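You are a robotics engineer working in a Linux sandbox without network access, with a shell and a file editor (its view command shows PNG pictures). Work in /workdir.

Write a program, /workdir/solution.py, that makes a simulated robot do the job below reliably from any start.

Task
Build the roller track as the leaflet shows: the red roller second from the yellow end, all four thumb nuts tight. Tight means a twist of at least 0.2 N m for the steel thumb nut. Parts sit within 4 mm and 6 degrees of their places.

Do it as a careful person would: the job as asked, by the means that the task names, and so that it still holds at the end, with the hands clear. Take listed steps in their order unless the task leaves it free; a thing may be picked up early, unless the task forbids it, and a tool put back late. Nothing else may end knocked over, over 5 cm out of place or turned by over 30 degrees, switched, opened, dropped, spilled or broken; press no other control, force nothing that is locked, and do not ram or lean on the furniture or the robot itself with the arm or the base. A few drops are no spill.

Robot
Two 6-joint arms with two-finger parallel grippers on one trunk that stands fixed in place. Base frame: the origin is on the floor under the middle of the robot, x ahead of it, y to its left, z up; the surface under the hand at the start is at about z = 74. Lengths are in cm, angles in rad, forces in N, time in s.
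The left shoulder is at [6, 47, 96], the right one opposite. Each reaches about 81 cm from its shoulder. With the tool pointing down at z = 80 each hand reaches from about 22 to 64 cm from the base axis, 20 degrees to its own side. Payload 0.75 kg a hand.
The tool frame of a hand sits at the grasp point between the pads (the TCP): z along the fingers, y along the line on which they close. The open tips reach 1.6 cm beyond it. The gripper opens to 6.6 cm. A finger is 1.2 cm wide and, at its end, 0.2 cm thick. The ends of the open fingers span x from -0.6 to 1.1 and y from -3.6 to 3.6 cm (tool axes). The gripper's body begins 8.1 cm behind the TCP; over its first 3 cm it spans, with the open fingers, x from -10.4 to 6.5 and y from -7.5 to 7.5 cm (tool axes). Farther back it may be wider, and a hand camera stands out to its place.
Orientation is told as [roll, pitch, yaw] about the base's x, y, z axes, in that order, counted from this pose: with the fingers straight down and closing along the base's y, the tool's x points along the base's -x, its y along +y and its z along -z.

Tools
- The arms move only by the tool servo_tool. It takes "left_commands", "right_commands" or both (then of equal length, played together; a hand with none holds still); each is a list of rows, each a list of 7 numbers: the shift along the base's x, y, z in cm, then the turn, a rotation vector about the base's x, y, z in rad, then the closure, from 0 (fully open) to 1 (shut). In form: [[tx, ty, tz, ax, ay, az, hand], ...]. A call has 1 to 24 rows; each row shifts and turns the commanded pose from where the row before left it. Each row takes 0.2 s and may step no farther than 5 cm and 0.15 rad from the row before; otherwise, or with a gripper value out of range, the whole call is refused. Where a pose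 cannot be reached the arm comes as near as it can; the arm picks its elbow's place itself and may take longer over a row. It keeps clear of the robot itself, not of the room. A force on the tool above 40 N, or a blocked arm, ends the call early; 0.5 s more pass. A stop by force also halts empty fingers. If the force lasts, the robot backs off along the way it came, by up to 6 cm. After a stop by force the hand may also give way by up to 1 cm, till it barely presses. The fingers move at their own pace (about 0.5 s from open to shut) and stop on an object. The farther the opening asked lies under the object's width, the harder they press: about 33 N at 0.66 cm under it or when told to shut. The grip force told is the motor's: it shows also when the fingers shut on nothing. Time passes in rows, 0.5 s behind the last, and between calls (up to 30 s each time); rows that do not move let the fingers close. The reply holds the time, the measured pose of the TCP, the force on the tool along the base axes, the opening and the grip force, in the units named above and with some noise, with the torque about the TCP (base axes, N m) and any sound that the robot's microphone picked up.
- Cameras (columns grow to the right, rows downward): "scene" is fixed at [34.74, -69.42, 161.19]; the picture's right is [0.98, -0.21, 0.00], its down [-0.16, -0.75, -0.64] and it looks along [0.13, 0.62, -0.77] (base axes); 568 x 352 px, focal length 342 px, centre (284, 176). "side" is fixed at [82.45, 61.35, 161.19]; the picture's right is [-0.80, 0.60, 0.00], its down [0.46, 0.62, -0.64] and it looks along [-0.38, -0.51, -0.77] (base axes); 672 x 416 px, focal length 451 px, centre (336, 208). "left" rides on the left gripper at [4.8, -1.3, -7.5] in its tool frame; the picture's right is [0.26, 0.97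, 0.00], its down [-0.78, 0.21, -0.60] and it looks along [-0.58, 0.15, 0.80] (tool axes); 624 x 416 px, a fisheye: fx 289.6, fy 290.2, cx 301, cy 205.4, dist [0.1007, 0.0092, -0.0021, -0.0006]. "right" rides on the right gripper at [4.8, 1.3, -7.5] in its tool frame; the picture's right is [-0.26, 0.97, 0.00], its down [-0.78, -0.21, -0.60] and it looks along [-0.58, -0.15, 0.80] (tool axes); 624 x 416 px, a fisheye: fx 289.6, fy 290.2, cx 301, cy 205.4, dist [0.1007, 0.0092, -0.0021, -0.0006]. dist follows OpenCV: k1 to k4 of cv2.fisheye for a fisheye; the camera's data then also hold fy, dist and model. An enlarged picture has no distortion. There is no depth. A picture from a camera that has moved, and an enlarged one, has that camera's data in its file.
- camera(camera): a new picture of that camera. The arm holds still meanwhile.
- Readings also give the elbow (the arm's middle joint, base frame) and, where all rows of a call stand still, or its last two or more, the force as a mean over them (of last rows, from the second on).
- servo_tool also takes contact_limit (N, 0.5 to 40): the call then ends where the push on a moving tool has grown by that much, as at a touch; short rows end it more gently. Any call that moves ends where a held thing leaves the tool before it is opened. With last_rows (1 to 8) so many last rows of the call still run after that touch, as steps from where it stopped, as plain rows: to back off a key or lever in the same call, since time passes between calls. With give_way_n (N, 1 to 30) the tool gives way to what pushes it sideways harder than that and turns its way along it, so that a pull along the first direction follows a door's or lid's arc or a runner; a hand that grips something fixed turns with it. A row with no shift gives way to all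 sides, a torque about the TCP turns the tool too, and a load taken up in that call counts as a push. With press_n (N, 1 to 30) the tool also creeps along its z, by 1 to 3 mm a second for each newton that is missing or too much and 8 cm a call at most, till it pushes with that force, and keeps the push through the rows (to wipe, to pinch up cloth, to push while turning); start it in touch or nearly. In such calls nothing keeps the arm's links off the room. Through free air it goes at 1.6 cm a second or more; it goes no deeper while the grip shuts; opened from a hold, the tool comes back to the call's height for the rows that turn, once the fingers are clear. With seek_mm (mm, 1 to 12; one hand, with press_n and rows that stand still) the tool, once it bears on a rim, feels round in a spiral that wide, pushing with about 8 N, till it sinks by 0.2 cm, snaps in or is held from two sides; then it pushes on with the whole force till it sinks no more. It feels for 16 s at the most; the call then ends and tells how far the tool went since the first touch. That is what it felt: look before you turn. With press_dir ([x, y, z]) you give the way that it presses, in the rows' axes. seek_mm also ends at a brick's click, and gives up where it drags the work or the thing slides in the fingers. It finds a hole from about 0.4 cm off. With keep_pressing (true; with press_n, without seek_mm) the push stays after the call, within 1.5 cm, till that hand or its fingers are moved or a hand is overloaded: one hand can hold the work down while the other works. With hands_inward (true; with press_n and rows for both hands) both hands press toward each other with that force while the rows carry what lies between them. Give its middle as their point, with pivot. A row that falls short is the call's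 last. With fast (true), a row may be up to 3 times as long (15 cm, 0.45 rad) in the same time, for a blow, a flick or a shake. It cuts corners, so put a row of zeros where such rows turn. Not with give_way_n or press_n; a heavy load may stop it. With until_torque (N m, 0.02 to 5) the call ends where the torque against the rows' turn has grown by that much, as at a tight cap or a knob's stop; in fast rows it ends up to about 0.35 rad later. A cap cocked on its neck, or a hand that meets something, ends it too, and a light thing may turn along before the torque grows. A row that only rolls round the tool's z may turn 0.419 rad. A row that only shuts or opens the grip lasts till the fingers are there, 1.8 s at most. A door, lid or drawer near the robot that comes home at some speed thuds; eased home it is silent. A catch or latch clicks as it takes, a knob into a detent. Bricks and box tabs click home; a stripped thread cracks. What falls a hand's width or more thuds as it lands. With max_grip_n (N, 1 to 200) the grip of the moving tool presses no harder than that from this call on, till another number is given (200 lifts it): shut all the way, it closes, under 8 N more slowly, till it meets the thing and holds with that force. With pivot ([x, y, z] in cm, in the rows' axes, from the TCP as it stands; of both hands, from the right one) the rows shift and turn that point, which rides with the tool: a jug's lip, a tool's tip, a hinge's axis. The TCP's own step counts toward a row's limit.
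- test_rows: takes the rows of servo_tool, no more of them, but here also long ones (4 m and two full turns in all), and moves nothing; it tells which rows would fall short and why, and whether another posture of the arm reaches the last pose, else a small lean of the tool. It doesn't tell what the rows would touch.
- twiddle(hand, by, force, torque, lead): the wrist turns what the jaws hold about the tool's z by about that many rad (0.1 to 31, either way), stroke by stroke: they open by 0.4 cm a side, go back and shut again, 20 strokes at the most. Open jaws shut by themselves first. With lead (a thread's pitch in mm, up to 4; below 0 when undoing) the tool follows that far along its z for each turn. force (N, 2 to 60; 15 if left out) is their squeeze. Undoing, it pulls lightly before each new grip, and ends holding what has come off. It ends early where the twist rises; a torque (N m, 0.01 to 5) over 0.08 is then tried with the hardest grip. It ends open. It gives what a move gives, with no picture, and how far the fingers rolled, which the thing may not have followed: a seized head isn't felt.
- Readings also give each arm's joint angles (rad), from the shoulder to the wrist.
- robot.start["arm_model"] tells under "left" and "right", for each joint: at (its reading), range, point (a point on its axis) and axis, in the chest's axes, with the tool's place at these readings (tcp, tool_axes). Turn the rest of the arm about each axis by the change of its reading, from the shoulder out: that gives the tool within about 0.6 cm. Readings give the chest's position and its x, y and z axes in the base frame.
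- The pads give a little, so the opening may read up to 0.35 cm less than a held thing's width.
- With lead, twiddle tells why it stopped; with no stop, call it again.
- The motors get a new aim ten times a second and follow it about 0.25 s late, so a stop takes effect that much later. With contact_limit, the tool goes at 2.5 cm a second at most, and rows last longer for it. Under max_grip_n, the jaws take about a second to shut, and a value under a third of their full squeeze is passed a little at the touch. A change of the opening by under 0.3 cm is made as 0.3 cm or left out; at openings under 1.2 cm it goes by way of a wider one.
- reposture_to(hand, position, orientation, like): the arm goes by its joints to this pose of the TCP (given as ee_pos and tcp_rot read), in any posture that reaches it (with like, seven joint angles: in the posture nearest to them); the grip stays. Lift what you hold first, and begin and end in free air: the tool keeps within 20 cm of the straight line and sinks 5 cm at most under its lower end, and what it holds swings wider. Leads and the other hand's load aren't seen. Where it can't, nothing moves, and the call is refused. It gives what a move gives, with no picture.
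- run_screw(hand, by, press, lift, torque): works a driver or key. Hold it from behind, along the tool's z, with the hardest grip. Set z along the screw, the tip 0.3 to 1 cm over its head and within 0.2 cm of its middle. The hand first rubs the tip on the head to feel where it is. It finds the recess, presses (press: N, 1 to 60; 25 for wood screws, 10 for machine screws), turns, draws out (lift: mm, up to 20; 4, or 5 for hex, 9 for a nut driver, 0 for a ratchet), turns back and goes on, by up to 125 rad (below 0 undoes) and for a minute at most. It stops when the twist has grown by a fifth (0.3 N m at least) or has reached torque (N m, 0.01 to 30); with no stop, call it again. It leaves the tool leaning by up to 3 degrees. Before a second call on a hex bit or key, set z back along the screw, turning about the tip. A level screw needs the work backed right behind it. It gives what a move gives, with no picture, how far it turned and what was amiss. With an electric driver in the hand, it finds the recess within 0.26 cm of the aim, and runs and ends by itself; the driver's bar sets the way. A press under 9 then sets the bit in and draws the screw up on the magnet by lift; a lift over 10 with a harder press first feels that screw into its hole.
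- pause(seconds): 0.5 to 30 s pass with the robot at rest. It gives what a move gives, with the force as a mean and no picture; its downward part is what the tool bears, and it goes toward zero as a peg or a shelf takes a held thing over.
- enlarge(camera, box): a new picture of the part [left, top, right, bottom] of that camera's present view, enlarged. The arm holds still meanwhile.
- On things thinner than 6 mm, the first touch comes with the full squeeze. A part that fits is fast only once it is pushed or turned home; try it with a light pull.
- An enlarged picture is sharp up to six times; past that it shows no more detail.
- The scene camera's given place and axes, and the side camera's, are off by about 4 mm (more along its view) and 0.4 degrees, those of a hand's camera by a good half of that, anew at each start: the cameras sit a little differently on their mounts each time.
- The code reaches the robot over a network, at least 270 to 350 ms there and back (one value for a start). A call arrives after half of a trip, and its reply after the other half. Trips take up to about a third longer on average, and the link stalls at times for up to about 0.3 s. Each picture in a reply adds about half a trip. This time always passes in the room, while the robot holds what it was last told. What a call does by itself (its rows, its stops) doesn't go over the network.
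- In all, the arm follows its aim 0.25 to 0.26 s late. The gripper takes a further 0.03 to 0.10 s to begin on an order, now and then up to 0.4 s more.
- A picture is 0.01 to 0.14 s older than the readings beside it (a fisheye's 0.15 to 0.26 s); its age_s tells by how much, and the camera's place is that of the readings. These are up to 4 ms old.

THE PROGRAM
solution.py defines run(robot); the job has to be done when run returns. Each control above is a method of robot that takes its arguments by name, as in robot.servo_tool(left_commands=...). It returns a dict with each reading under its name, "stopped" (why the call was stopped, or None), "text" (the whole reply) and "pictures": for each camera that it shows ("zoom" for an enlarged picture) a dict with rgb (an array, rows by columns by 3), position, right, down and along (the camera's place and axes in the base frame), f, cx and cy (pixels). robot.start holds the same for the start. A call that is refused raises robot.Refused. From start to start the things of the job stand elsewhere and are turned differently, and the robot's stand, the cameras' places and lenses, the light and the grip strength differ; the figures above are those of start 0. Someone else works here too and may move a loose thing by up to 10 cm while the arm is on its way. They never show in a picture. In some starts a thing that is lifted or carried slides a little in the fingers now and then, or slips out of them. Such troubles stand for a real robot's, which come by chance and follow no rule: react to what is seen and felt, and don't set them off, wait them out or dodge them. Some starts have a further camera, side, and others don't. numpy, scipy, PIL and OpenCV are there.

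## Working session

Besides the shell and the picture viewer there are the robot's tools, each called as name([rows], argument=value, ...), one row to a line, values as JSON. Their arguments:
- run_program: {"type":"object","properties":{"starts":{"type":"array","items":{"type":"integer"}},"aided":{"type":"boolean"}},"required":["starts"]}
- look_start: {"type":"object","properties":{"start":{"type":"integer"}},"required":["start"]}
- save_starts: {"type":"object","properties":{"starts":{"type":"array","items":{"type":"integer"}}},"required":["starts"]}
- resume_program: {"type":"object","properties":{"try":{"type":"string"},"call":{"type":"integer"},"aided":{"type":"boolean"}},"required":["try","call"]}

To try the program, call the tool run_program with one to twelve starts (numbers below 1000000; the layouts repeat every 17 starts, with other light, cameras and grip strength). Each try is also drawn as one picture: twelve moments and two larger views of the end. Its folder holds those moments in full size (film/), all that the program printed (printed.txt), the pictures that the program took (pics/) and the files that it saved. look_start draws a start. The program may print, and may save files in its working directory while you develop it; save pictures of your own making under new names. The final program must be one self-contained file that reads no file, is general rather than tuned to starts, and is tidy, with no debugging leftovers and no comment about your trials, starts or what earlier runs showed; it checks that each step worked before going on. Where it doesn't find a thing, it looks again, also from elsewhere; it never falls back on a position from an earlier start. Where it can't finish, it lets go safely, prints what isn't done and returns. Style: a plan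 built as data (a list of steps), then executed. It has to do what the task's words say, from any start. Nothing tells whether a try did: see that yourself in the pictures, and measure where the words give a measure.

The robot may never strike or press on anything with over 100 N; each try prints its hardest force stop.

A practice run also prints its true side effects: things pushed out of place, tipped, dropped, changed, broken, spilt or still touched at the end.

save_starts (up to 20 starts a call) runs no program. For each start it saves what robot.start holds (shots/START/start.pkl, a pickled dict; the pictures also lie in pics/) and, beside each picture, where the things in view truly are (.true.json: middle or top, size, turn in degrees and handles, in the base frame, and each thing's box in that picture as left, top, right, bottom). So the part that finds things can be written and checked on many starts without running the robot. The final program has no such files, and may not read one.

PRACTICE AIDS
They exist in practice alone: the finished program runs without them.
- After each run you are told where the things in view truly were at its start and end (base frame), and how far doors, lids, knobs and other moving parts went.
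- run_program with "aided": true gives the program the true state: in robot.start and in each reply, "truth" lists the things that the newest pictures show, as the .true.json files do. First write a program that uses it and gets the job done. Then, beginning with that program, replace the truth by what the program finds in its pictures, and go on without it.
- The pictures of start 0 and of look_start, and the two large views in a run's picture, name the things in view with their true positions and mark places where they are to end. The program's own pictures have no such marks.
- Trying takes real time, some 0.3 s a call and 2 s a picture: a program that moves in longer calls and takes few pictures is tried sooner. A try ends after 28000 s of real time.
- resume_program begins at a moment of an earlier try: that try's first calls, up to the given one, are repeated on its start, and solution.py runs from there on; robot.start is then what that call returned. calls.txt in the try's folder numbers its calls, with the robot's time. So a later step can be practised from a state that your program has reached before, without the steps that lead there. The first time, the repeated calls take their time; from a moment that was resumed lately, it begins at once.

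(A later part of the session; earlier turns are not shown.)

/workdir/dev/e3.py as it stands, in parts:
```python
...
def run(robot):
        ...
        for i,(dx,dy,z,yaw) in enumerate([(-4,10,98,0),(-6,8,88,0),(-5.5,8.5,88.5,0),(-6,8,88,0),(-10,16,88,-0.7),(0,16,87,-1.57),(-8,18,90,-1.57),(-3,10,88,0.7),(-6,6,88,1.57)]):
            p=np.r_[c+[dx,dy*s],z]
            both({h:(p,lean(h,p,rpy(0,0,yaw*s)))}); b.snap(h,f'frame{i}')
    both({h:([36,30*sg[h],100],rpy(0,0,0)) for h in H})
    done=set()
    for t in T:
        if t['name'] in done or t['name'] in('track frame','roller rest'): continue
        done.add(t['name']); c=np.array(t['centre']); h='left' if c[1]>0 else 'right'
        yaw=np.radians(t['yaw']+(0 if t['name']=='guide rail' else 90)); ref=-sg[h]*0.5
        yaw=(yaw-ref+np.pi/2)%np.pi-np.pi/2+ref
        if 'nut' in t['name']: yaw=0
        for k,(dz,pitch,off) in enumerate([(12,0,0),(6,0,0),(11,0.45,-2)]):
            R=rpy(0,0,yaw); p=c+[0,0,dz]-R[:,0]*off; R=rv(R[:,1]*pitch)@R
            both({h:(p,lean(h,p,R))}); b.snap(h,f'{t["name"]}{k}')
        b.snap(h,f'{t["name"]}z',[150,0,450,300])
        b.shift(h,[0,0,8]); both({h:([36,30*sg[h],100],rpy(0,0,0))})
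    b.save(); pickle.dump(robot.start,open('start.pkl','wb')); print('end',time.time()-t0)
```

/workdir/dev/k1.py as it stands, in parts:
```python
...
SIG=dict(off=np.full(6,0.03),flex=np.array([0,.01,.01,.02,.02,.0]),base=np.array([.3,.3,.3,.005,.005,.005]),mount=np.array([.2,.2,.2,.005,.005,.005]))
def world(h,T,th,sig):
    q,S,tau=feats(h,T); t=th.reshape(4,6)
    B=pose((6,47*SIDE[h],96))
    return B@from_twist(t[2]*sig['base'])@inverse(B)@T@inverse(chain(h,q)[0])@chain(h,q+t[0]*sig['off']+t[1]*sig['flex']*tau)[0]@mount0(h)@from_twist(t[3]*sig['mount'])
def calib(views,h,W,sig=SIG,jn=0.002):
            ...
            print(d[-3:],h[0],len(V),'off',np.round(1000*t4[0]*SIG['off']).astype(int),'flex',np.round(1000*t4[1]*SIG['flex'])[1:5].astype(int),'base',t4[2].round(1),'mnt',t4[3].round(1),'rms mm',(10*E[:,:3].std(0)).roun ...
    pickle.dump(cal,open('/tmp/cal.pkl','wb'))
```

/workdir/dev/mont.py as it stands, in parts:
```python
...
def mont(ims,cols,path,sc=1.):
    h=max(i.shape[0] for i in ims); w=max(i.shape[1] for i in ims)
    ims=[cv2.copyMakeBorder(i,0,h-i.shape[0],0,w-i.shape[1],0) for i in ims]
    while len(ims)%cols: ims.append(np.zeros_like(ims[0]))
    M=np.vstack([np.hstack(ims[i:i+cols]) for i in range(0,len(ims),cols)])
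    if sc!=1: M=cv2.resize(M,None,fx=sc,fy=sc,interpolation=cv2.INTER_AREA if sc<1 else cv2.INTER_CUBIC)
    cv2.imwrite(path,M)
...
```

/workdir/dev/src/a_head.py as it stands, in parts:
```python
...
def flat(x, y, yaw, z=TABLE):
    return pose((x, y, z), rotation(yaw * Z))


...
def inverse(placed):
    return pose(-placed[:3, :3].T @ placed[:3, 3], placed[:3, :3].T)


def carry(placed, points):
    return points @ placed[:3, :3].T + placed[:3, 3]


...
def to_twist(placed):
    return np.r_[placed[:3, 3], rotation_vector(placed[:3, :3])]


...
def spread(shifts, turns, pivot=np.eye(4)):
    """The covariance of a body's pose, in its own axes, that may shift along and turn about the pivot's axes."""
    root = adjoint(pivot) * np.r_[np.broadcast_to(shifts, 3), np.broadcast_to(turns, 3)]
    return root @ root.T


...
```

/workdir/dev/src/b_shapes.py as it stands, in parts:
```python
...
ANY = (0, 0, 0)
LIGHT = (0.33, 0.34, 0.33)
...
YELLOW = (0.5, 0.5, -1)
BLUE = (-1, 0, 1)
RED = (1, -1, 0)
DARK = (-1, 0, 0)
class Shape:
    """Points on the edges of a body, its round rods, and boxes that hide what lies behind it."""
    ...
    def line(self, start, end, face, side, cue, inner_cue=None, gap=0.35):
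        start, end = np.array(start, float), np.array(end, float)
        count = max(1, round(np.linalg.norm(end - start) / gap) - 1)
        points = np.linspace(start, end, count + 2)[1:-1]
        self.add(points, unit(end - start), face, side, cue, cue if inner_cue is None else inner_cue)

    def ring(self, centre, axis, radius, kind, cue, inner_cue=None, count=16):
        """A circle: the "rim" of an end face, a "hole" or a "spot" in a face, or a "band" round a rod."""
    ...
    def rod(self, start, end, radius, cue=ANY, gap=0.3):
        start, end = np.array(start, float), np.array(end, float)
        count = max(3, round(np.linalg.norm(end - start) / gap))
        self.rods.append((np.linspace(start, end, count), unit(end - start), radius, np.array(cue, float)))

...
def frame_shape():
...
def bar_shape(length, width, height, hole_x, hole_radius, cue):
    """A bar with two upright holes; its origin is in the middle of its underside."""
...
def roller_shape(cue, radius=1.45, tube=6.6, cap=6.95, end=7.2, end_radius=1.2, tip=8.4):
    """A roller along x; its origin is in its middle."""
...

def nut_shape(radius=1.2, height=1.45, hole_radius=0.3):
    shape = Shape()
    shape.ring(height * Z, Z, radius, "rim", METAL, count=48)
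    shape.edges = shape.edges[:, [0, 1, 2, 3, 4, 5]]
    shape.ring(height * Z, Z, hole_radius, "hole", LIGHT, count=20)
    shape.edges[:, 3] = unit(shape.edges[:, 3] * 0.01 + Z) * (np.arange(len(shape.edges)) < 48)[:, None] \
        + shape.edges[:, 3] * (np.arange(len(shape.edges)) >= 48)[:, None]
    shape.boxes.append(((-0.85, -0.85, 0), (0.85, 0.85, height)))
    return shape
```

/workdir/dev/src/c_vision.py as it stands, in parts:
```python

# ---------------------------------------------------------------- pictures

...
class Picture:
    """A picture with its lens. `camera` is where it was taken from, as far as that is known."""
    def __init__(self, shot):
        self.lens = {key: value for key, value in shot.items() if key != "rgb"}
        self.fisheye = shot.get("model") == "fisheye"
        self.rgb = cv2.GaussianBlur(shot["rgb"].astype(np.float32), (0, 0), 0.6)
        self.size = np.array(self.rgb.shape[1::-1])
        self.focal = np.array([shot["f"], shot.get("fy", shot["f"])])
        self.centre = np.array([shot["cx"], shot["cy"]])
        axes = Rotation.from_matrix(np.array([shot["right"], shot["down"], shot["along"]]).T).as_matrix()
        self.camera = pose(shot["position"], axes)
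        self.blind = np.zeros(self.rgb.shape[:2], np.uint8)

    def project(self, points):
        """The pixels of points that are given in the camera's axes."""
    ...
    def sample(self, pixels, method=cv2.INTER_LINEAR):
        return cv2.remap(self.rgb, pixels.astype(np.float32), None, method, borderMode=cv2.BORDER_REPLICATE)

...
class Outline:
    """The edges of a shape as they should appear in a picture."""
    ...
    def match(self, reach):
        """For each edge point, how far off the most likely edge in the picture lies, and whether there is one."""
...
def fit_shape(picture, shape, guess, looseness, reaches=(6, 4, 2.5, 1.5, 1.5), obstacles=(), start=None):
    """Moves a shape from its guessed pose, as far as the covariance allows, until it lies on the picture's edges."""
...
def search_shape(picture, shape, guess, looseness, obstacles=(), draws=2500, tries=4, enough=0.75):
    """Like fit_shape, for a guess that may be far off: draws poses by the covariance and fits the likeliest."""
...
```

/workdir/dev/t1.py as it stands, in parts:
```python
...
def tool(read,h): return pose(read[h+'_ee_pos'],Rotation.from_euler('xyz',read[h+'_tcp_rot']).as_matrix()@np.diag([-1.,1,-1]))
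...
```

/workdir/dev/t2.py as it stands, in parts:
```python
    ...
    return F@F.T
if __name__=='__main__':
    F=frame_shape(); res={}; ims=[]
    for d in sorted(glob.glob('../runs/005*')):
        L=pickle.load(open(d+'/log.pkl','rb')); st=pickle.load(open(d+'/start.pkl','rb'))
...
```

View /tmp/a.png

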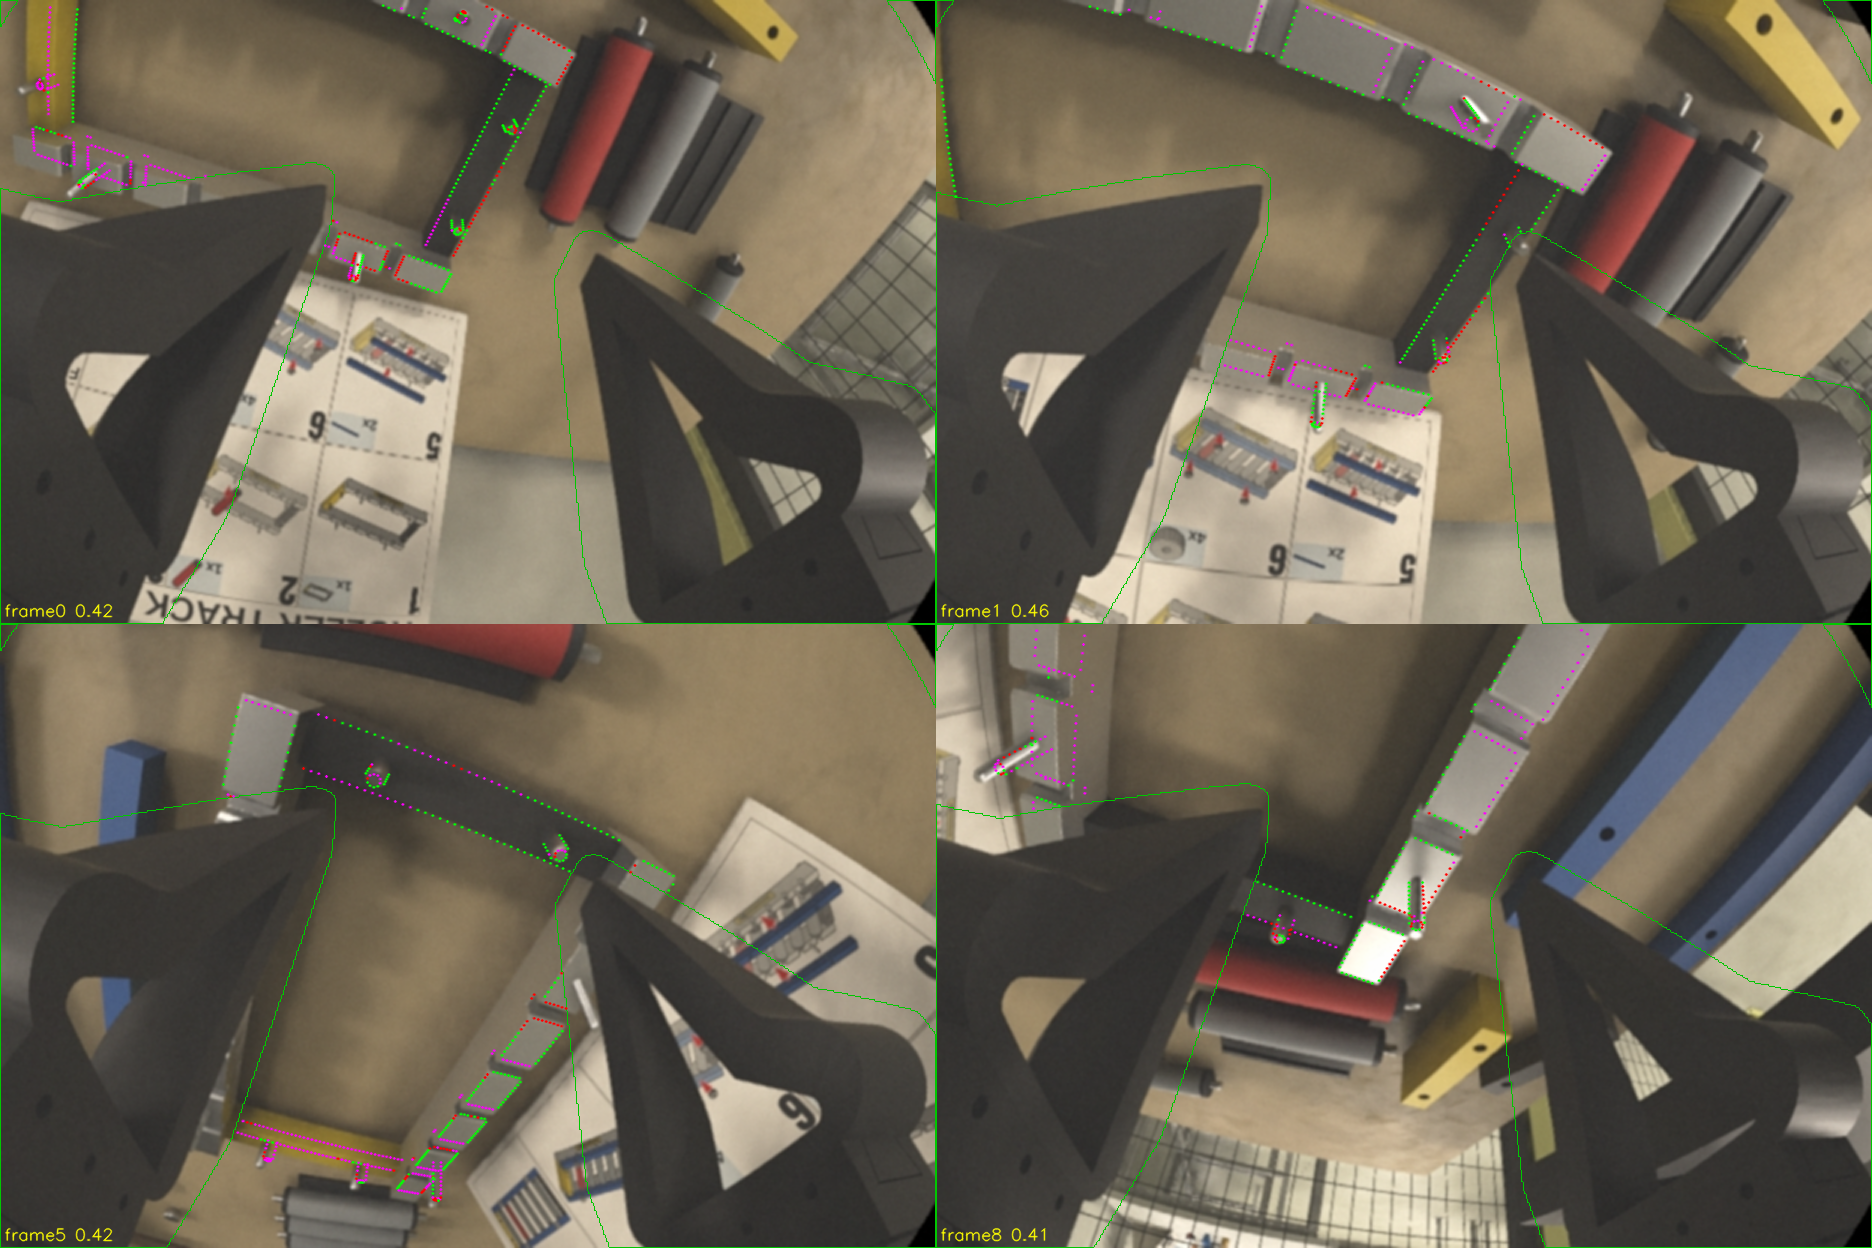

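```bash
cd /workdir/dev; cat > /tmp/q.py <<'E'
import sys; sys.path.insert(0,'.')
from t2 import *
res=pickle.load(open('/tmp/fits.pkl','rb')); d='../runs/005_start109'; L=pickle.load(open(d+'/log.pkl','rb')); F=frame_shape(); ims=[]
st=pickle.load(open(d+'/start.pkl','rb')); print([t for t in st['truth'] if t['name']=='track frame'])
for i in range(6,24):
    r=res[d][i]; l=[l for l in L if l['cam']==r[0] and l['tag']==r[1]][0]; p=pic(l)
    f=search_shape(p,F,r[4],spread(.5,.02),tries=8,enough=.9)
    print(r[0],r[1],round(r[6],2),round(f.quality,2),to_twist(inverse(r[4])@f.placed),[ (t['centre'],t['yaw']) for t in l['truth'] if t['name']=='track frame'],p.lens['f'],p.lens['cx'],p.lens['cy'])
E
python /tmp/q.py; grep -i -n "moved\|side eff\|someone" -r /workdir/runs/005_start109/*.txt | head
```

```text
[{'name': 'track frame', 'centre': [54.1, 12.1, 78.0], 'size': [34.0, 19.6, 8.1], 'yaw': -94.0, 'tilt': 0, 'foot_top_z': [74.0, 82.1]}]
left frame0 0.42 0.73 [ 0.26 -0.08  1.09  0.   -0.06 -0.  ] [([54.1, 12.1, 78.0], -94.0)] 289.6 301.0 205.4
left frame1 0.46 0.65 [ 0.22 -0.29  1.09 -0.01 -0.06 -0.01] [([54.1, 12.1, 78.0], -94.0)] 289.6 301.0 205.4
left frame2 0.66 0.65 [ 0.02 -0.01  0.04 -0.   -0.   -0.  ] [([54.1, 12.1, 78.0], -94.0)] 289.6 301.0 205.4
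left frame3 0.45 0.65 [ 0.22 -0.29  1.08 -0.01 -0.06 -0.01] [([54.1, 12.1, 78.0], -94.0)] 289.6 301.0 205.4
left frame4 0.55 0.57 [ 0.05 -0.02  0.17 -0.   -0.02 -0.01] [([54.1, 12.1, 78.0], -94.0)] 289.6 301.0 205.4
left frame5 0.42 0.63 [ 0.05 -0.23  0.37 -0.   -0.03 -0.01] [([54.1, 12.1, 78.0], -94.0)] 289.6 301.0 205.4
left frame6 0.56 0.56 [ 0.01  0.   -0.01 -0.   -0.   -0.  ] [([54.1, 12.1, 78.0], -94.0)] 289.6 301.0 205.4
left frame7 0.39 0.43 [ 0.39 -0.04  0.83 -0.01 -0.   -0.01] [([54.1, 12.1, 78.0], -94.0)] 289.6 301.0 205.4
left frame8 0.41 0.47 [ 0.28  0.25  0.85  0.02 -0.01  0.  ] [([54.1, 12.1, 78.0], -94.0)] 289.6 301.0 205.4
right frame0 0.64 0.64 [ 0.03  0.07 -0.11  0.01  0.01  0.01] [([54.1, 12.1, 78.0], -94.0)] 289.6 301.0 205.4
right frame1 0.58 0.58 [-0. -0. -0. -0.  0.  0.] [([54.1, 12.1, 78.0], -94.0)] 289.6 301.0 205.4
right frame2 0.61 0.6 [-0. -0. -0. -0.  0. -0.] [([54.1, 12.1, 78.0], -94.0)] 289.6 301.0 205.4
right frame3 0.61 0.61 [-0. -0. -0. -0.  0.  0.] [([54.1, 12.1, 78.0], -94.0)] 289.6 301.0 205.4
right frame4 0.6 0.6 [ 0.   -0.02  0.03 -0.    0.    0.  ] [([54.1, 12.1, 78.0], -94.0)] 289.6 301.0 205.4
right frame5 0.77 0.76 [-0.01 -0.   -0.01  0.    0.   -0.  ] [([54.1, 12.1, 78.0], -94.0)] 289.6 301.0 205.4
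right frame6 0.79 0.79 [ 0. -0.  0. -0.  0.  0.] [([54.1, 12.1, 78.0], -94.0)] 289.6 301.0 205.4
right frame7 0.66 0.63 [ 0.03  0.03 -0.14  0.02  0.    0.  ] [([54.1, 12.1, 78.0], -94.0)] 289.6 301.0 205.4
right frame8 0.58 0.57 [-0.   -0.01  0.   -0.    0.    0.  ] [([54.1, 12.1, 78.0], -94.0)] 289.6 301.0 205.4
```

```bash
cd /workdir/dev; cat > t3.py <<'E'
from t2 import *
res=pickle.load(open('/tmp/fits.pkl','rb')); F=frame_shape(); cal={}; out_all={}
SIG3=dict(SIG,off=np.array([.03,.01,.01,.07,.04,.06]),flex=np.array([0,.003,.005,.01,.01,0]))
for d in res:
    L=pickle.load(open(d+'/log.pkl','rb'))
    st=pickle.load(open(d+'/start.pkl','rb')); t=[t for t in st['truth'] if t['name']=='track frame'][0]; W=flat(*t['centre'][:2],np.radians(t['yaw']))
    for h in HANDS:
        R=[r for r in res[d] if r[0]==h and r[7]>150]; good=sorted(R,key=lambda r:-r[6])[:4]
        V=[(tool(r[2],h),r[4],r[5]) for r in good]
        for it in range(2):
            th,fx,out=calib(V,h,W,SIG3); Wf=W@flat(*fx,z=0); V=[]; Q=[]; tags=[]
            for r in R:
                l=[l for l in L if l['cam']==h and l['tag']==r[1]][0]; p=pic(l); T=tool(r[2],h); G=inverse(world(h,T,th,SIG3))@Wf
                f=search_shape(p,F,G,spread(.3,.02,inverse(G)))
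                if f.quality>0.5: V.append((T,f.placed,f.information)); Q.append(f.quality); tags.append(r[1])
        th,fx,out=calib(V,h,W,SIG3); t4=th.reshape(4,6); cal[d,h]=(th,W@flat(*fx,z=0)); E=np.array([o[0] for o in out]); out_all[d,h]=(V,tags,W)
        i,j=tags.index('frame1'),tags.index('frame3')
        print(d[-3:],h[0],len(V),'q %.2f'%min(Q),'off',np.round(1000*t4[0]*SIG3['off']).astype(int),'flex',(1000*t4[1]*SIG3['flex'])[1:5].round(0),'rms',(10*E[:,:3].std(0)).round(1),(1000*E[:,3:].std(0)).round(0),'1-3',(1000*(out[i][2]-out[j][2])).round(0))
pickle.dump(cal,open('/tmp/cal.pkl','wb')); pickle.dump(out_all,open('/tmp/views.pkl','wb'))
E
python t3.py
```

```text
101 l 10 q 0.51 off [-28  -4   1  51  48  44] flex [ 1. -0.  0.  2.] rms [0.2 0.6 0.6] [2. 2. 1.] 1-3 [-1. -5.  8.  3. -6. -2.]
101 r 10 q 0.60 off [ -5  -2   1  23 -12  18] flex [-0.  1. -1.  2.] rms [0.4 0.2 0.4] [2. 1. 1.] 1-3 [-0.  1. -3.  1.  1. -1.]
102 l 10 q 0.68 off [-16  -6   2  55 -31  -6] flex [-0.  2.  1. -0.] rms [0.3 0.2 0.3] [3. 1. 2.] 1-3 [ 1. -1.  1. -2. -1. -0.]
102 r 10 q 0.68 off [  41   -1    1 -110   -9  -20] flex [ 1.  1. -1.  2.] rms [0.3 0.6 0.4] [3. 2. 2.] 1-3 [-0.  0. -0. -0.  1.  1.]
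103 l 10 q 0.70 off [ -2  -2  -1  16  -7 -26] flex [-0. -1.  0.  1.] rms [0.4 0.2 0.4] [1. 1. 1.] 1-3 [ 1. -1.  4. -0. -2.  0.]
103 r 11 q 0.67 off [-21  -2   2  62   5  22] flex [-0.  1. -1. -2.] rms [0.3 0.3 0.4] [2. 1. 1.] 1-3 [-1. -1.  2.  0. -1.  1.]
104 l 12 q 0.71 off [  2   3  -2 -18  31  13] flex [ 0. -2. -2. -2.] rms [0.2 0.3 0.2] [1. 1. 1.] 1-3 [-0. -1.  2.  1. -3.  0.]
104 r 11 q 0.64 off [ -5   3   2  15  -2 -24] flex [0. 0. 2. 1.] rms [0.2 0.5 0.6] [1. 1. 1.] 1-3 [-1.  3. -1.  3.  1. -2.]
105 l 11 q 0.70 off [  4   2   0  -6   5 -31] flex [ 0. -1. -0. -1.] rms [0.3 0.3 0.3] [2. 2. 1.] 1-3 [-0. -2.  3. -1. -2.  0.]
105 r 10 q 0.65 off [ -3  -4   5   7 -19 -62] flex [-1.  4. -0.  2.] rms [0.5 0.4 0.4] [3. 2. 2.] 1-3 [ 0. -1.  1.  0. -2. -0.]
106 l 12 q 0.66 off [-10  -1   2  25   9 -14] flex [ 0. -0. -2. -1.] rms [0.2 0.4 0.3] [2. 2. 1.] 1-3 [ 0. -0.  1. -1.  0.  1.]
106 r 10 q 0.65 off [ -6   0  -1  19  -9 -45] flex [ 0. -1. -1.  6.] rms [0.2 0.6 0.3] [3. 1. 1.] 1-3 [ 1.  2. -4. -3.  5.  3.]
107 l 10 q 0.73 off [-21  -3   0  48  23  56] flex [ 0. -0. -0. -1.] rms [0.3 0.3 0.5] [2. 1. 1.] 1-3 [-1. -3.  3.  1. -3. -0.]
107 r 12 q 0.65 off [-23  -3   2  70  -9 -60] flex [-0.  1.  2. -0.] rms [0.3 0.3 0.4] [1. 1. 1.] 1-3 [ 0. -1.  1.  1. -2. -0.]
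108 l 10 q 0.64 off [ -4   2  -1 -23  56  -2] flex [ 0. -1.  1.  1.] rms [0.3 0.5 0.2] [3. 1. 2.] 1-3 [-0.  2. -5. -0.  3.  2.]
108 r 11 q 0.69 off [  2  -2   1 -15  19  50] flex [ 0.  1. -2.  2.] rms [0.3 0.4 0.4] [2. 1. 1.] 1-3 [ 0.  2. -6. -1.  7.  0.]
109 l 12 q 0.55 off [ 27   5   1 -96  19 132] flex [-0. -1. -6.  2.] rms [0.4 0.4 0.6] [3. 3. 1.] 1-3 [ 0.  0.  0. -1. -0.  0.]
109 r 10 q 0.58 off [ 23   1   2 -66  -6  12] flex [-0.  1.  0. -2.] rms [0.8 0.7 0.5] [3. 4. 3.] 1-3 [ 1.  2. -4. -1.  2. -1.]
110 l 12 q 0.66 off [ 11  -1   2 -46  12 -22] flex [ 0.  0. -4. -1.] rms [0.2 0.2 0.3] [2. 1. 1.] 1-3 [-1. -1.  1.  1. -0. -2.]
110 r 11 q 0.67 off [  6   2   4 -19  -5  63] flex [-1.  3. -4.  1.] rms [0.7 0.4 0.5] [3. 2. 3.] 1-3 [-1. -3.  6. -0. -5.  2.]
111 l 10 q 0.66 off [  9  -2  -3  -1 -56  56] flex [ 0. -1. -0.  1.] rms [0.4 0.3 0.5] [2. 2. 1.] 1-3 [-0. -1. -1. -1.  2. -1.]
111 r 11 q 0.64 off [ 27   6   0 -87  15 -17] flex [-0. -0. -1. -1.] rms [0.3 0.4 0.3] [2. 2. 1.] 1-3 [-0.  1. -1.  0.  0. -0.]
112 l 11 q 0.69 off [-29 -11   2  98  -9  79] flex [0. 2. 2. 6.] rms [0.4 0.4 0.6] [2. 2. 2.] 1-3 [-0.  3. -3.  0.  4.  1.]
112 r 12 q 0.66 off [-15   5  -1  25  47 -29] flex [-0. -1. -0. -1.] rms [0.3 0.4 0.4] [2. 2. 1.] 1-3 [ 0. -1.  1.  0. -1.  2.]
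```

```bash
cd /workdir/dev; cat > /tmp/q.py <<'E'
import sys; sys.path.insert(0,'.')
from t2 import *
ims=[]
for d in ('104','107'):
    L=pickle.load(open(f'../runs/005_start{d}/log.pkl','rb'))
    for l in L:
        if l['tag'] in('steel thumb nutz','brake rollerz','plain roller1','end stopz'): ims.append(lab(l['pic']['rgb'][:,:,::-1],l['tag']))
mont(ims,4,'/tmp/a.png',0.8)
E
python /tmp/q.py
```

```text
(no output)
```

View /tmp/a.png

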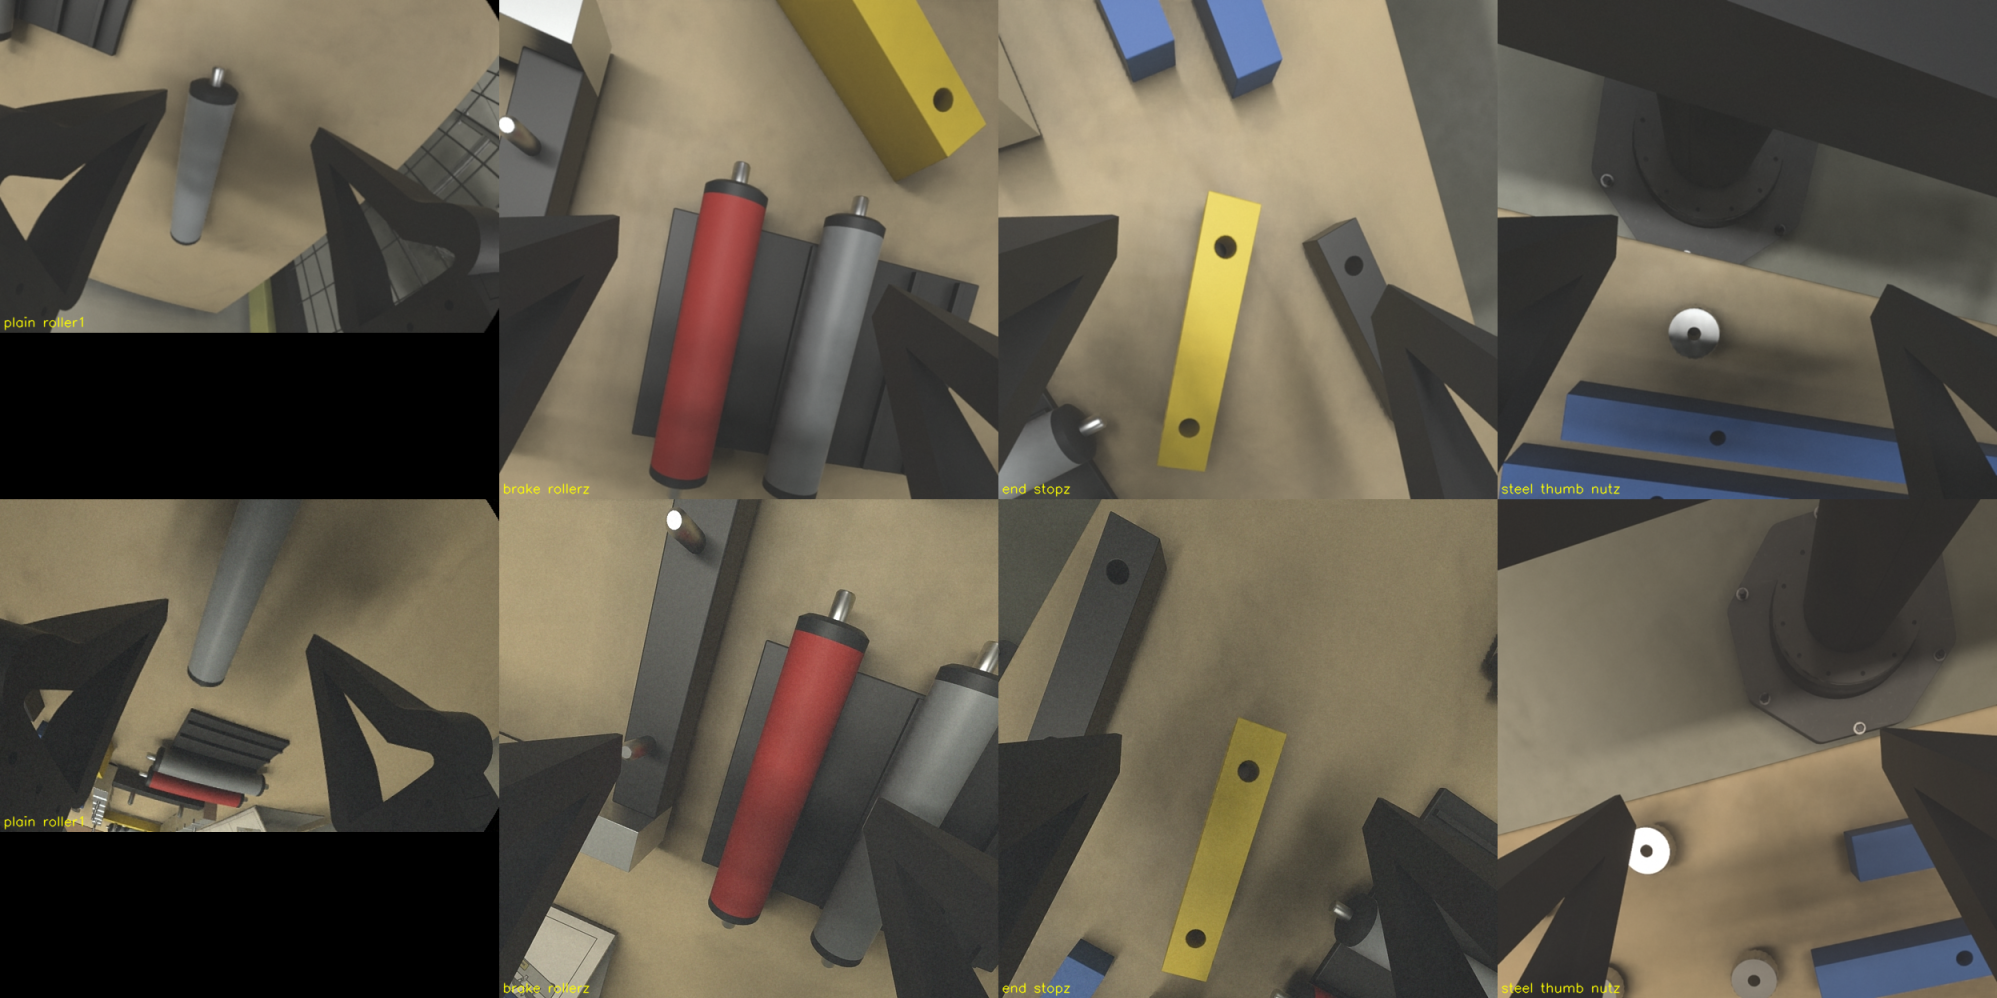

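```bash
cd /workdir/dev; python - <<'E'
s=open('src/b_shapes.py').read()
i=s.index('def nut_shape')
s=s[:i]+'''def nut_shape(radius=1.2, height=1.45, hole_radius=0.3):
    """A nut; its origin is in the middle of its underside."""
    shape = Shape()
    shape.ring(height * Z, Z, radius, "rim", ANY, count=48)
    shape.ring(height * Z, Z, hole_radius, "hole", LIGHT, count=24)
    shape.rod(0.3 * Z, (height - 0.2) * Z, radius)
    shape.boxes.append(((-0.8, -0.8, 0), (0.8, 0.8, height)))
    return shape
'''
open('src/b_shapes.py','w').write(s)
E
cat > t4.py <<'E'
from t2 import *
SIG3=dict(SIG,off=np.array([.03,.01,.01,.07,.04,.06]),flex=np.array([0,.003,.005,.01,.01,0]))
cal=pickle.load(open('/tmp/cal.pkl','rb'))
KIND={'guide rail':(lambda hole=.4,L=34,w=2.2,h=2.2,hx=10:bar_shape(L,w,h,hx,hole,BLUE),0),
 'end stop':(lambda hole=.48,L=12,w=2.2,h=4.6,hx=4:bar_shape(L,w,h,hx,hole,YELLOW),90),
 'entry block':(lambda hole=.48,L=12,w=2.2,h=2.6,hx=4:bar_shape(L,w,h,hx,hole,DARK),90),
 'brake roller':(lambda radius=1.45,tube=6.6:roller_shape(RED,radius,tube),90),
 'plain roller':(lambda radius=1.45,tube=6.6:roller_shape(ANY,radius,tube),90),
 'steel thumb nut':(lambda radius=1.2,height=1.45,hole=.3:nut_shape(radius,height,hole),0)}
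def views(name,tags='012z',ds=None):
    for d in sorted(glob.glob('../runs/005*')):
        if ds and d[-3:] not in ds: continue
        L=pickle.load(open(d+'/log.pkl','rb')); st=pickle.load(open(d+'/start.pkl','rb')); t0=[t for t in st['truth'] if t['name']==name][0]
        for l in L:
            if l['tag'][:-1]==name and l['tag'][-1] in tags:
                ts=[t for t in l['truth'] if t['name']==name and np.hypot(*np.subtract(t['centre'],t0['centre'])[:2])<0.3]
                if not ts: continue
                t=ts[0]; h=l['cam']; W=flat(*t['centre'][:2],np.radians(t['yaw']+KIND[name][1]),z=t['centre'][2] if 'roller' in name else 74)
                yield d[-3:]+l['tag'][-1],pic(l),inverse(world(h,tool(l['read'],h),cal[d,h][0],SIG3))@W
if __name__=='__main__':
  import inspect
  for name,(mk,_) in KIND.items():
    V=[]; S=mk(); ims=[]; D=[]
    loose=spread((.3,.3,.08),(.005,.005,.02))
    for tag,p,G in views(name):
        f=search_shape(p,S,G,loose); D.append(np.r_[to_twist(inverse(G)@f.placed)[:3]*10,f.quality])
        if f.quality>0.6: V.append((p,G,f.placed))
    D=np.array(D); print(name,len(D),len(V),'off mm',D[:,:3].mean(0),D[:,:3].std(0),'q',np.percentile(D[:,3],[0,10,50]))
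    par={k:v.default for k,v in inspect.signature(mk).parameters.items()}
    for k in par:
        sc=[]; vals=par[k]+np.array([-.08,-.04,0,.04,.08])*(2 if k in('L','w','h','height') else 1)
        for v in vals:
            S=mk(**{**par,k:v}); tot=0
            for p,G,P in V[::2]:
                f=fit_shape(p,S,G,loose,(2.5,1.5),start=P); o=Outline(p,S,f.placed,()); off,found=o.match(2)
                tot+=np.mean(found*np.exp(-off**2/.6))
            sc.append(tot/len(V[::2]))
        a=np.polyfit(vals,sc,2); print('   ',k,par[k],np.round(np.array(sc)*1000),'best %.3f'%(-a[1]/2/a[0]))
E
python t4.py
```

```text
guide rail 46 46 off mm [0.16 0.02 0.24] [1.63 0.67 0.42] q [0.79 0.91 0.99]
    hole 0.4 [878. 912. 877. 844. 825.] best 0.353
    L 34 [872. 875. 877. 876. 872.] best 34.009
    w 2.2 [451. 594. 877. 687. 498.] best 2.209
    h 2.2 [846. 866. 877. 880. 874.] best 2.266
    hx 10 [865. 873. 877. 877. 868.] best 10.006
end stop 48 48 off mm [ 0.47 -0.56 -0.18] [0.97 1.36 0.29] q [0.71 0.78 0.96]
    hole 0.48 [758. 890. 804. 681. 641.] best 0.448
    L 12 [732. 771. 804. 792. 734.] best 12.006
    w 2.2 [472. 611. 804. 586. 471.] best 2.198
    h 4.6 [773. 801. 804. 794. 750.] best 4.581
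    hx 4 [735. 780. 804. 804. 771.] best 4.015
entry block 48 48 off mm [ 0.46 -0.4   0.17] [1.89 1.5  0.47] q [0.61 0.7  0.9 ]
    hole 0.48 [631. 730. 770. 671. 589.] best 0.472
    L 12 [698. 750. 770. 733. 679.] best 11.989
    w 2.2 [456. 580. 770. 741. 559.] best 2.225
    h 2.6 [708. 756. 770. 764. 731.] best 2.617
    hx 4 [682. 744. 770. 732. 670.] best 3.997
brake roller 48 28 off mm [-0.35  0.19  0.43] [1.24 0.81 0.28] q [0.43 0.52 0.62]
    radius 1.45 [458. 508. 657. 879. 632.] best 1.489
    tube 6.6 [568. 602. 657. 631. 588.] best 6.608
plain roller 45 22 off mm [0.34 0.58 0.39] [2.07 1.38 0.32] q [0.38 0.52 0.6 ]
    radius 1.45 [466. 494. 608. 764. 594.] best 1.492
    tube 6.6 [523. 554. 608. 600. 548.] best 6.612
steel thumb nut 42 40 off mm [ 0.36 -0.23 -0.25] [1.05 1.2  0.12] q [0.51 0.69 0.85]
    radius 1.2 [572. 855. 668. 424. 344.] best 1.168
    height 1.45 [737. 701. 668. 633. 592.] best -0.440
    hole 0.3 [465. 562. 668. 589. 479.] best 0.303
```

```bash
cd /workdir/dev; cat > /tmp/q.py <<'E'
import sys; sys.path.insert(0,'.')
from t2 import *
for d in sorted(glob.glob('../runs/005*')):
    L=pickle.load(open(d+'/log.pkl','rb')); st=pickle.load(open(d+'/start.pkl','rb')); seen=set()
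    for i,l in enumerate(L):
        for t in l['truth']:
            ds=[np.linalg.norm(np.subtract(t['centre'],u['centre'])) for u in st['truth'] if u['name']==t['name']]
            if ds and min(ds)>0.5 and t['name'] not in seen:
                seen.add(t['name']); print(d[-3:],l['tag'],l['cam'],t['name'],t['centre'],t['yaw'],'moved',round(min(ds),1),'tcp',l['read'][l['cam']+'_ee_pos'],'prev',L[i-1]['tag'],L[i-1]['read'][l['cam']+'_ee_pos'],[(u['centre'],u['yaw']) for u in L[i-1]['truth'] if u['name']==t['name']][:2])
for s in range(17):
    st=pickle.load(open(f'../shots/{s}/start.pkl','rb')); p=st['pictures']
    print(s,np.array(p['scene']['position']),np.array(p['scene']['along']),p['scene']['f'],p['scene']['rgb'].shape,np.array(p['side']['position']) if 'side' in p else None)
E
python /tmp/q.py
```

```text
101 survey0 left roller rest [52.6, 31.1, 74.5] -101.0 moved 64.1 tcp [32.39, 27.89, 103.05] prev steel thumb nutz [36.06, 29.91, 99.75] [([53.9, -33.0, 74.5], -129.0)]
102 survey0 left roller rest [60.7, 33.0, 74.5] -127.0 moved 65.8 tcp [32.18, 27.93, 103.68] prev steel thumb nutz [36.48, 29.85, 100.49] [([62.5, -32.8, 74.5], -71.0)]
103 frame0 left roller rest [58.3, 27.8, 74.5] -93.0 moved 63.7 tcp [55.36, 7.68, 97.92] prev survey2 [42.06, 27.99, 102.8] [([51.8, -35.6, 74.5], -83.0)]
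104 frame0 left roller rest [52.6, 41.9, 74.5] -88.0 moved 62.8 tcp [45.03, 21.46, 98.59] prev survey2 [42.08, 27.95, 102.85] [([51.8, -20.9, 74.5], -83.0)]
104 plain roller1 left plain roller [63.6, 59.7, 75.5] 106.0 moved 7.6 tcp [56.26, 59.25, 82.0] prev plain roller0 [56.01, 59.37, 87.32] [([56.0, 59.5, 75.5], 106.0), ([52.6, 41.9, 76.1], -88.0)]
105 survey0 left roller rest [49.2, 30.8, 74.5] -91.0 moved 59.9 tcp [32.34, 27.84, 103.14] prev steel thumb nutz [35.99, 29.89, 99.91] [([53.5, -28.9, 74.5], -108.0)]
105 guide rail2 left guide rail [25.4, 6.4, 75.1] -90.0 moved 5.0 tcp [27.43, 4.02, 85.72] prev guide rail1 [27.77, 1.7, 81.5] [([27.5, 1.9, 75.1], -91.0), ([34.4, 2.6, 75.1], -86.0)]
106 survey0 left roller rest [54.7, 40.4, 74.5] -87.0 moved 63.9 tcp [32.23, 27.94, 103.18] prev steel thumb nutz [36.1, 30.18, 99.92] [([54.7, 40.4, 74.5], -87.0)]
107 survey0 left roller rest [56.7, 22.5, 74.5] -87.0 moved 57.5 tcp [32.23, 27.79, 103.34] prev steel thumb nutz [36.25, 29.73, 100.43] [([57.5, -35.0, 74.5], -109.0)]
107 steel thumb nut1 right steel thumb nut [30.7, -28.3, 74.7] 8.0 moved 6.4 tcp [32.19, -21.97, 80.67] prev steel thumb nut0 [32.27, -22.06, 87.42] [([32.2, -22.1, 74.7], 10.0), ([31.8, -35.7, 74.7], -140.0)]
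108 frame0 right roller rest [64.2, -33.5, 74.5] -81.0 moved 60.1 tcp [51.0, -13.55, 97.36] prev frame8 [29.78, -40.1, 103.53] [([55.5, 26.0, 74.5], -90.0)]
109 survey0 left roller rest [49.4, 40.6, 74.5] -84.0 moved 63.5 tcp [32.5, 27.98, 103.04] prev steel thumb nutz [36.18, 29.76, 100.52] [([49.4, 40.6, 74.5], -84.0)]
109 steel thumb nut1 right steel thumb nut [33.9, -13.8, 74.7] 174.0 moved 7.2 tcp [29.51, -21.8, 80.33] prev steel thumb nut0 [30.01, -21.78, 87.46] [([29.7, -21.6, 74.7], 176.0), ([36.2, -35.4, 74.7], 63.0)]
110 survey0 left roller rest [52.9, 38.7, 74.5] -95.0 moved 64.8 tcp [32.21, 27.82, 103.24] prev steel thumb nutz [35.96, 30.17, 100.31] [([57.3, -26.0, 74.5], -91.0)]
111 survey0 left roller rest [50.5, 32.7, 74.5] -69.0 moved 63.5 tcp [32.26, 27.88, 103.23] prev steel thumb nutz [36.18, 29.9, 99.87] [([57.8, -30.4, 74.5], -83.0)]
112 survey0 left roller rest [52.8, 26.1, 74.5] -88.0 moved 60.5 tcp [32.22, 27.97, 103.04] prev steel thumb nutz [36.31, 29.94, 100.48] [([51.9, -34.4, 74.5], -89.0)]
0 [ 34.74 -69.42 161.19] [ 0.13  0.62 -0.77] 341.6 (352, 568, 3) [ 82.45  61.35 161.19]
1 [ 85.48 -64.81 158.72] [-0.37  0.51 -0.78] 337.2 (352, 568, 3) [ -18.89 -117.32  210.19]
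2 [ 11.25 -65.46 195.8 ] [ 0.22  0.51 -0.83] 483.6 (352, 568, 3) [ 67.19 -43.31 168.84]
3 [ 78.22  41.54 171.96] [-0.34 -0.33 -0.88] 345.6 (352, 568, 3) [ 17.4   50.87 171.96]
4 [-53.43 -76.47 206.63] [ 0.56  0.48 -0.68] 483.6 (352, 568, 3) [ 76.63 -64.91 144.87]
5 [ 85.73 -74.16 194.81] [-0.31  0.47 -0.83] 463.7 (352, 568, 3) [  10.98 -104.97  165.86]
6 [-19.74 -49.35 142.86] [ 0.66  0.47 -0.58] 483.6 (352, 568, 3) [  73.8  -110.27  160.87]
7 [  3.18  63.74 167.12] [ 0.44 -0.45 -0.78] 386.8 (352, 568, 3) [ 73.94  65.67 168.71]
8 [ 62.96 -58.   158.91] [-0.17  0.59 -0.79] 345.6 (352, 568, 3) [  0.06 -78.26 183.22]
9 [ 77.98 -63.21 152.33] [-0.33  0.58 -0.74] 342.9 (352, 568, 3) [ -40.63 -105.86  199.1 ]
10 [ 73.38 -59.01 171.04] [-0.26  0.45 -0.86] 301.4 (352, 568, 3) [  4.19 -53.78 171.04]
11 [  5.16 -98.86 159.91] [ 0.32  0.75 -0.58] 483.6 (352, 568, 3) [ 83.26 -67.7  142.74]
12 [ 15.29 -59.85 168.79] [ 0.21  0.51 -0.83] 405.9 (352, 568, 3) [ 81.    45.54 168.79]
13 [-10.63  62.03 196.59] [ 0.41 -0.4  -0.82] 483.6 (352, 568, 3) [ -8.34 -98.32 221.49]
14 [  5.46 -50.81 159.42] [ 0.37  0.54 -0.76] 441.8 (352, 568, 3) [  69.84 -114.81  210.62]
15 [ 69.4  -72.35 149.38] [-0.28  0.67 -0.69] 326.4 (352, 568, 3) [ -2.46 -98.99 169.58]
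16 [ 30.79 -81.89 138.63] [ 0.2   0.76 -0.62] 370.8 (352, 568, 3) [  22.15 -146.75  175.28]
```

```bash
cd /workdir/dev; cat > /tmp/q.py <<'E'
import sys; sys.path.insert(0,'.')
from t2 import *
ims=[]
for s in range(17):
    st=pickle.load(open(f'../shots/{s}/start.pkl','rb')); p=st['pictures']
    k=min([k for k in('scene','side') if k in p],key=lambda k:p[k]['position'][0]); P=Picture(p[k])
    xs=np.arange(100,18,-.4); ys=np.arange(75,-72,-.4); G=np.stack([*np.meshgrid(xs,ys,indexing='ij'),np.full((len(xs),len(ys)),74.)],-1)
    im=P.sample(P.project(carry(inverse(P.camera),G))).clip(0,255).astype(np.uint8)[:,:,::-1].copy()
    for x in (30,50,70): cv2.line(im,(0,int((100-x)/.4)),(400,int((100-x)/.4)),(0,255,0),1)
    for y in (-25,0,25): cv2.line(im,(int((75-y)/.4),0),(int((75-y)/.4),400),(0,255,0),1)
    ims.append(lab(im,s))
mont(ims,5,'/tmp/a.png')
E
python /tmp/q.py
```

```text
(no output)
```

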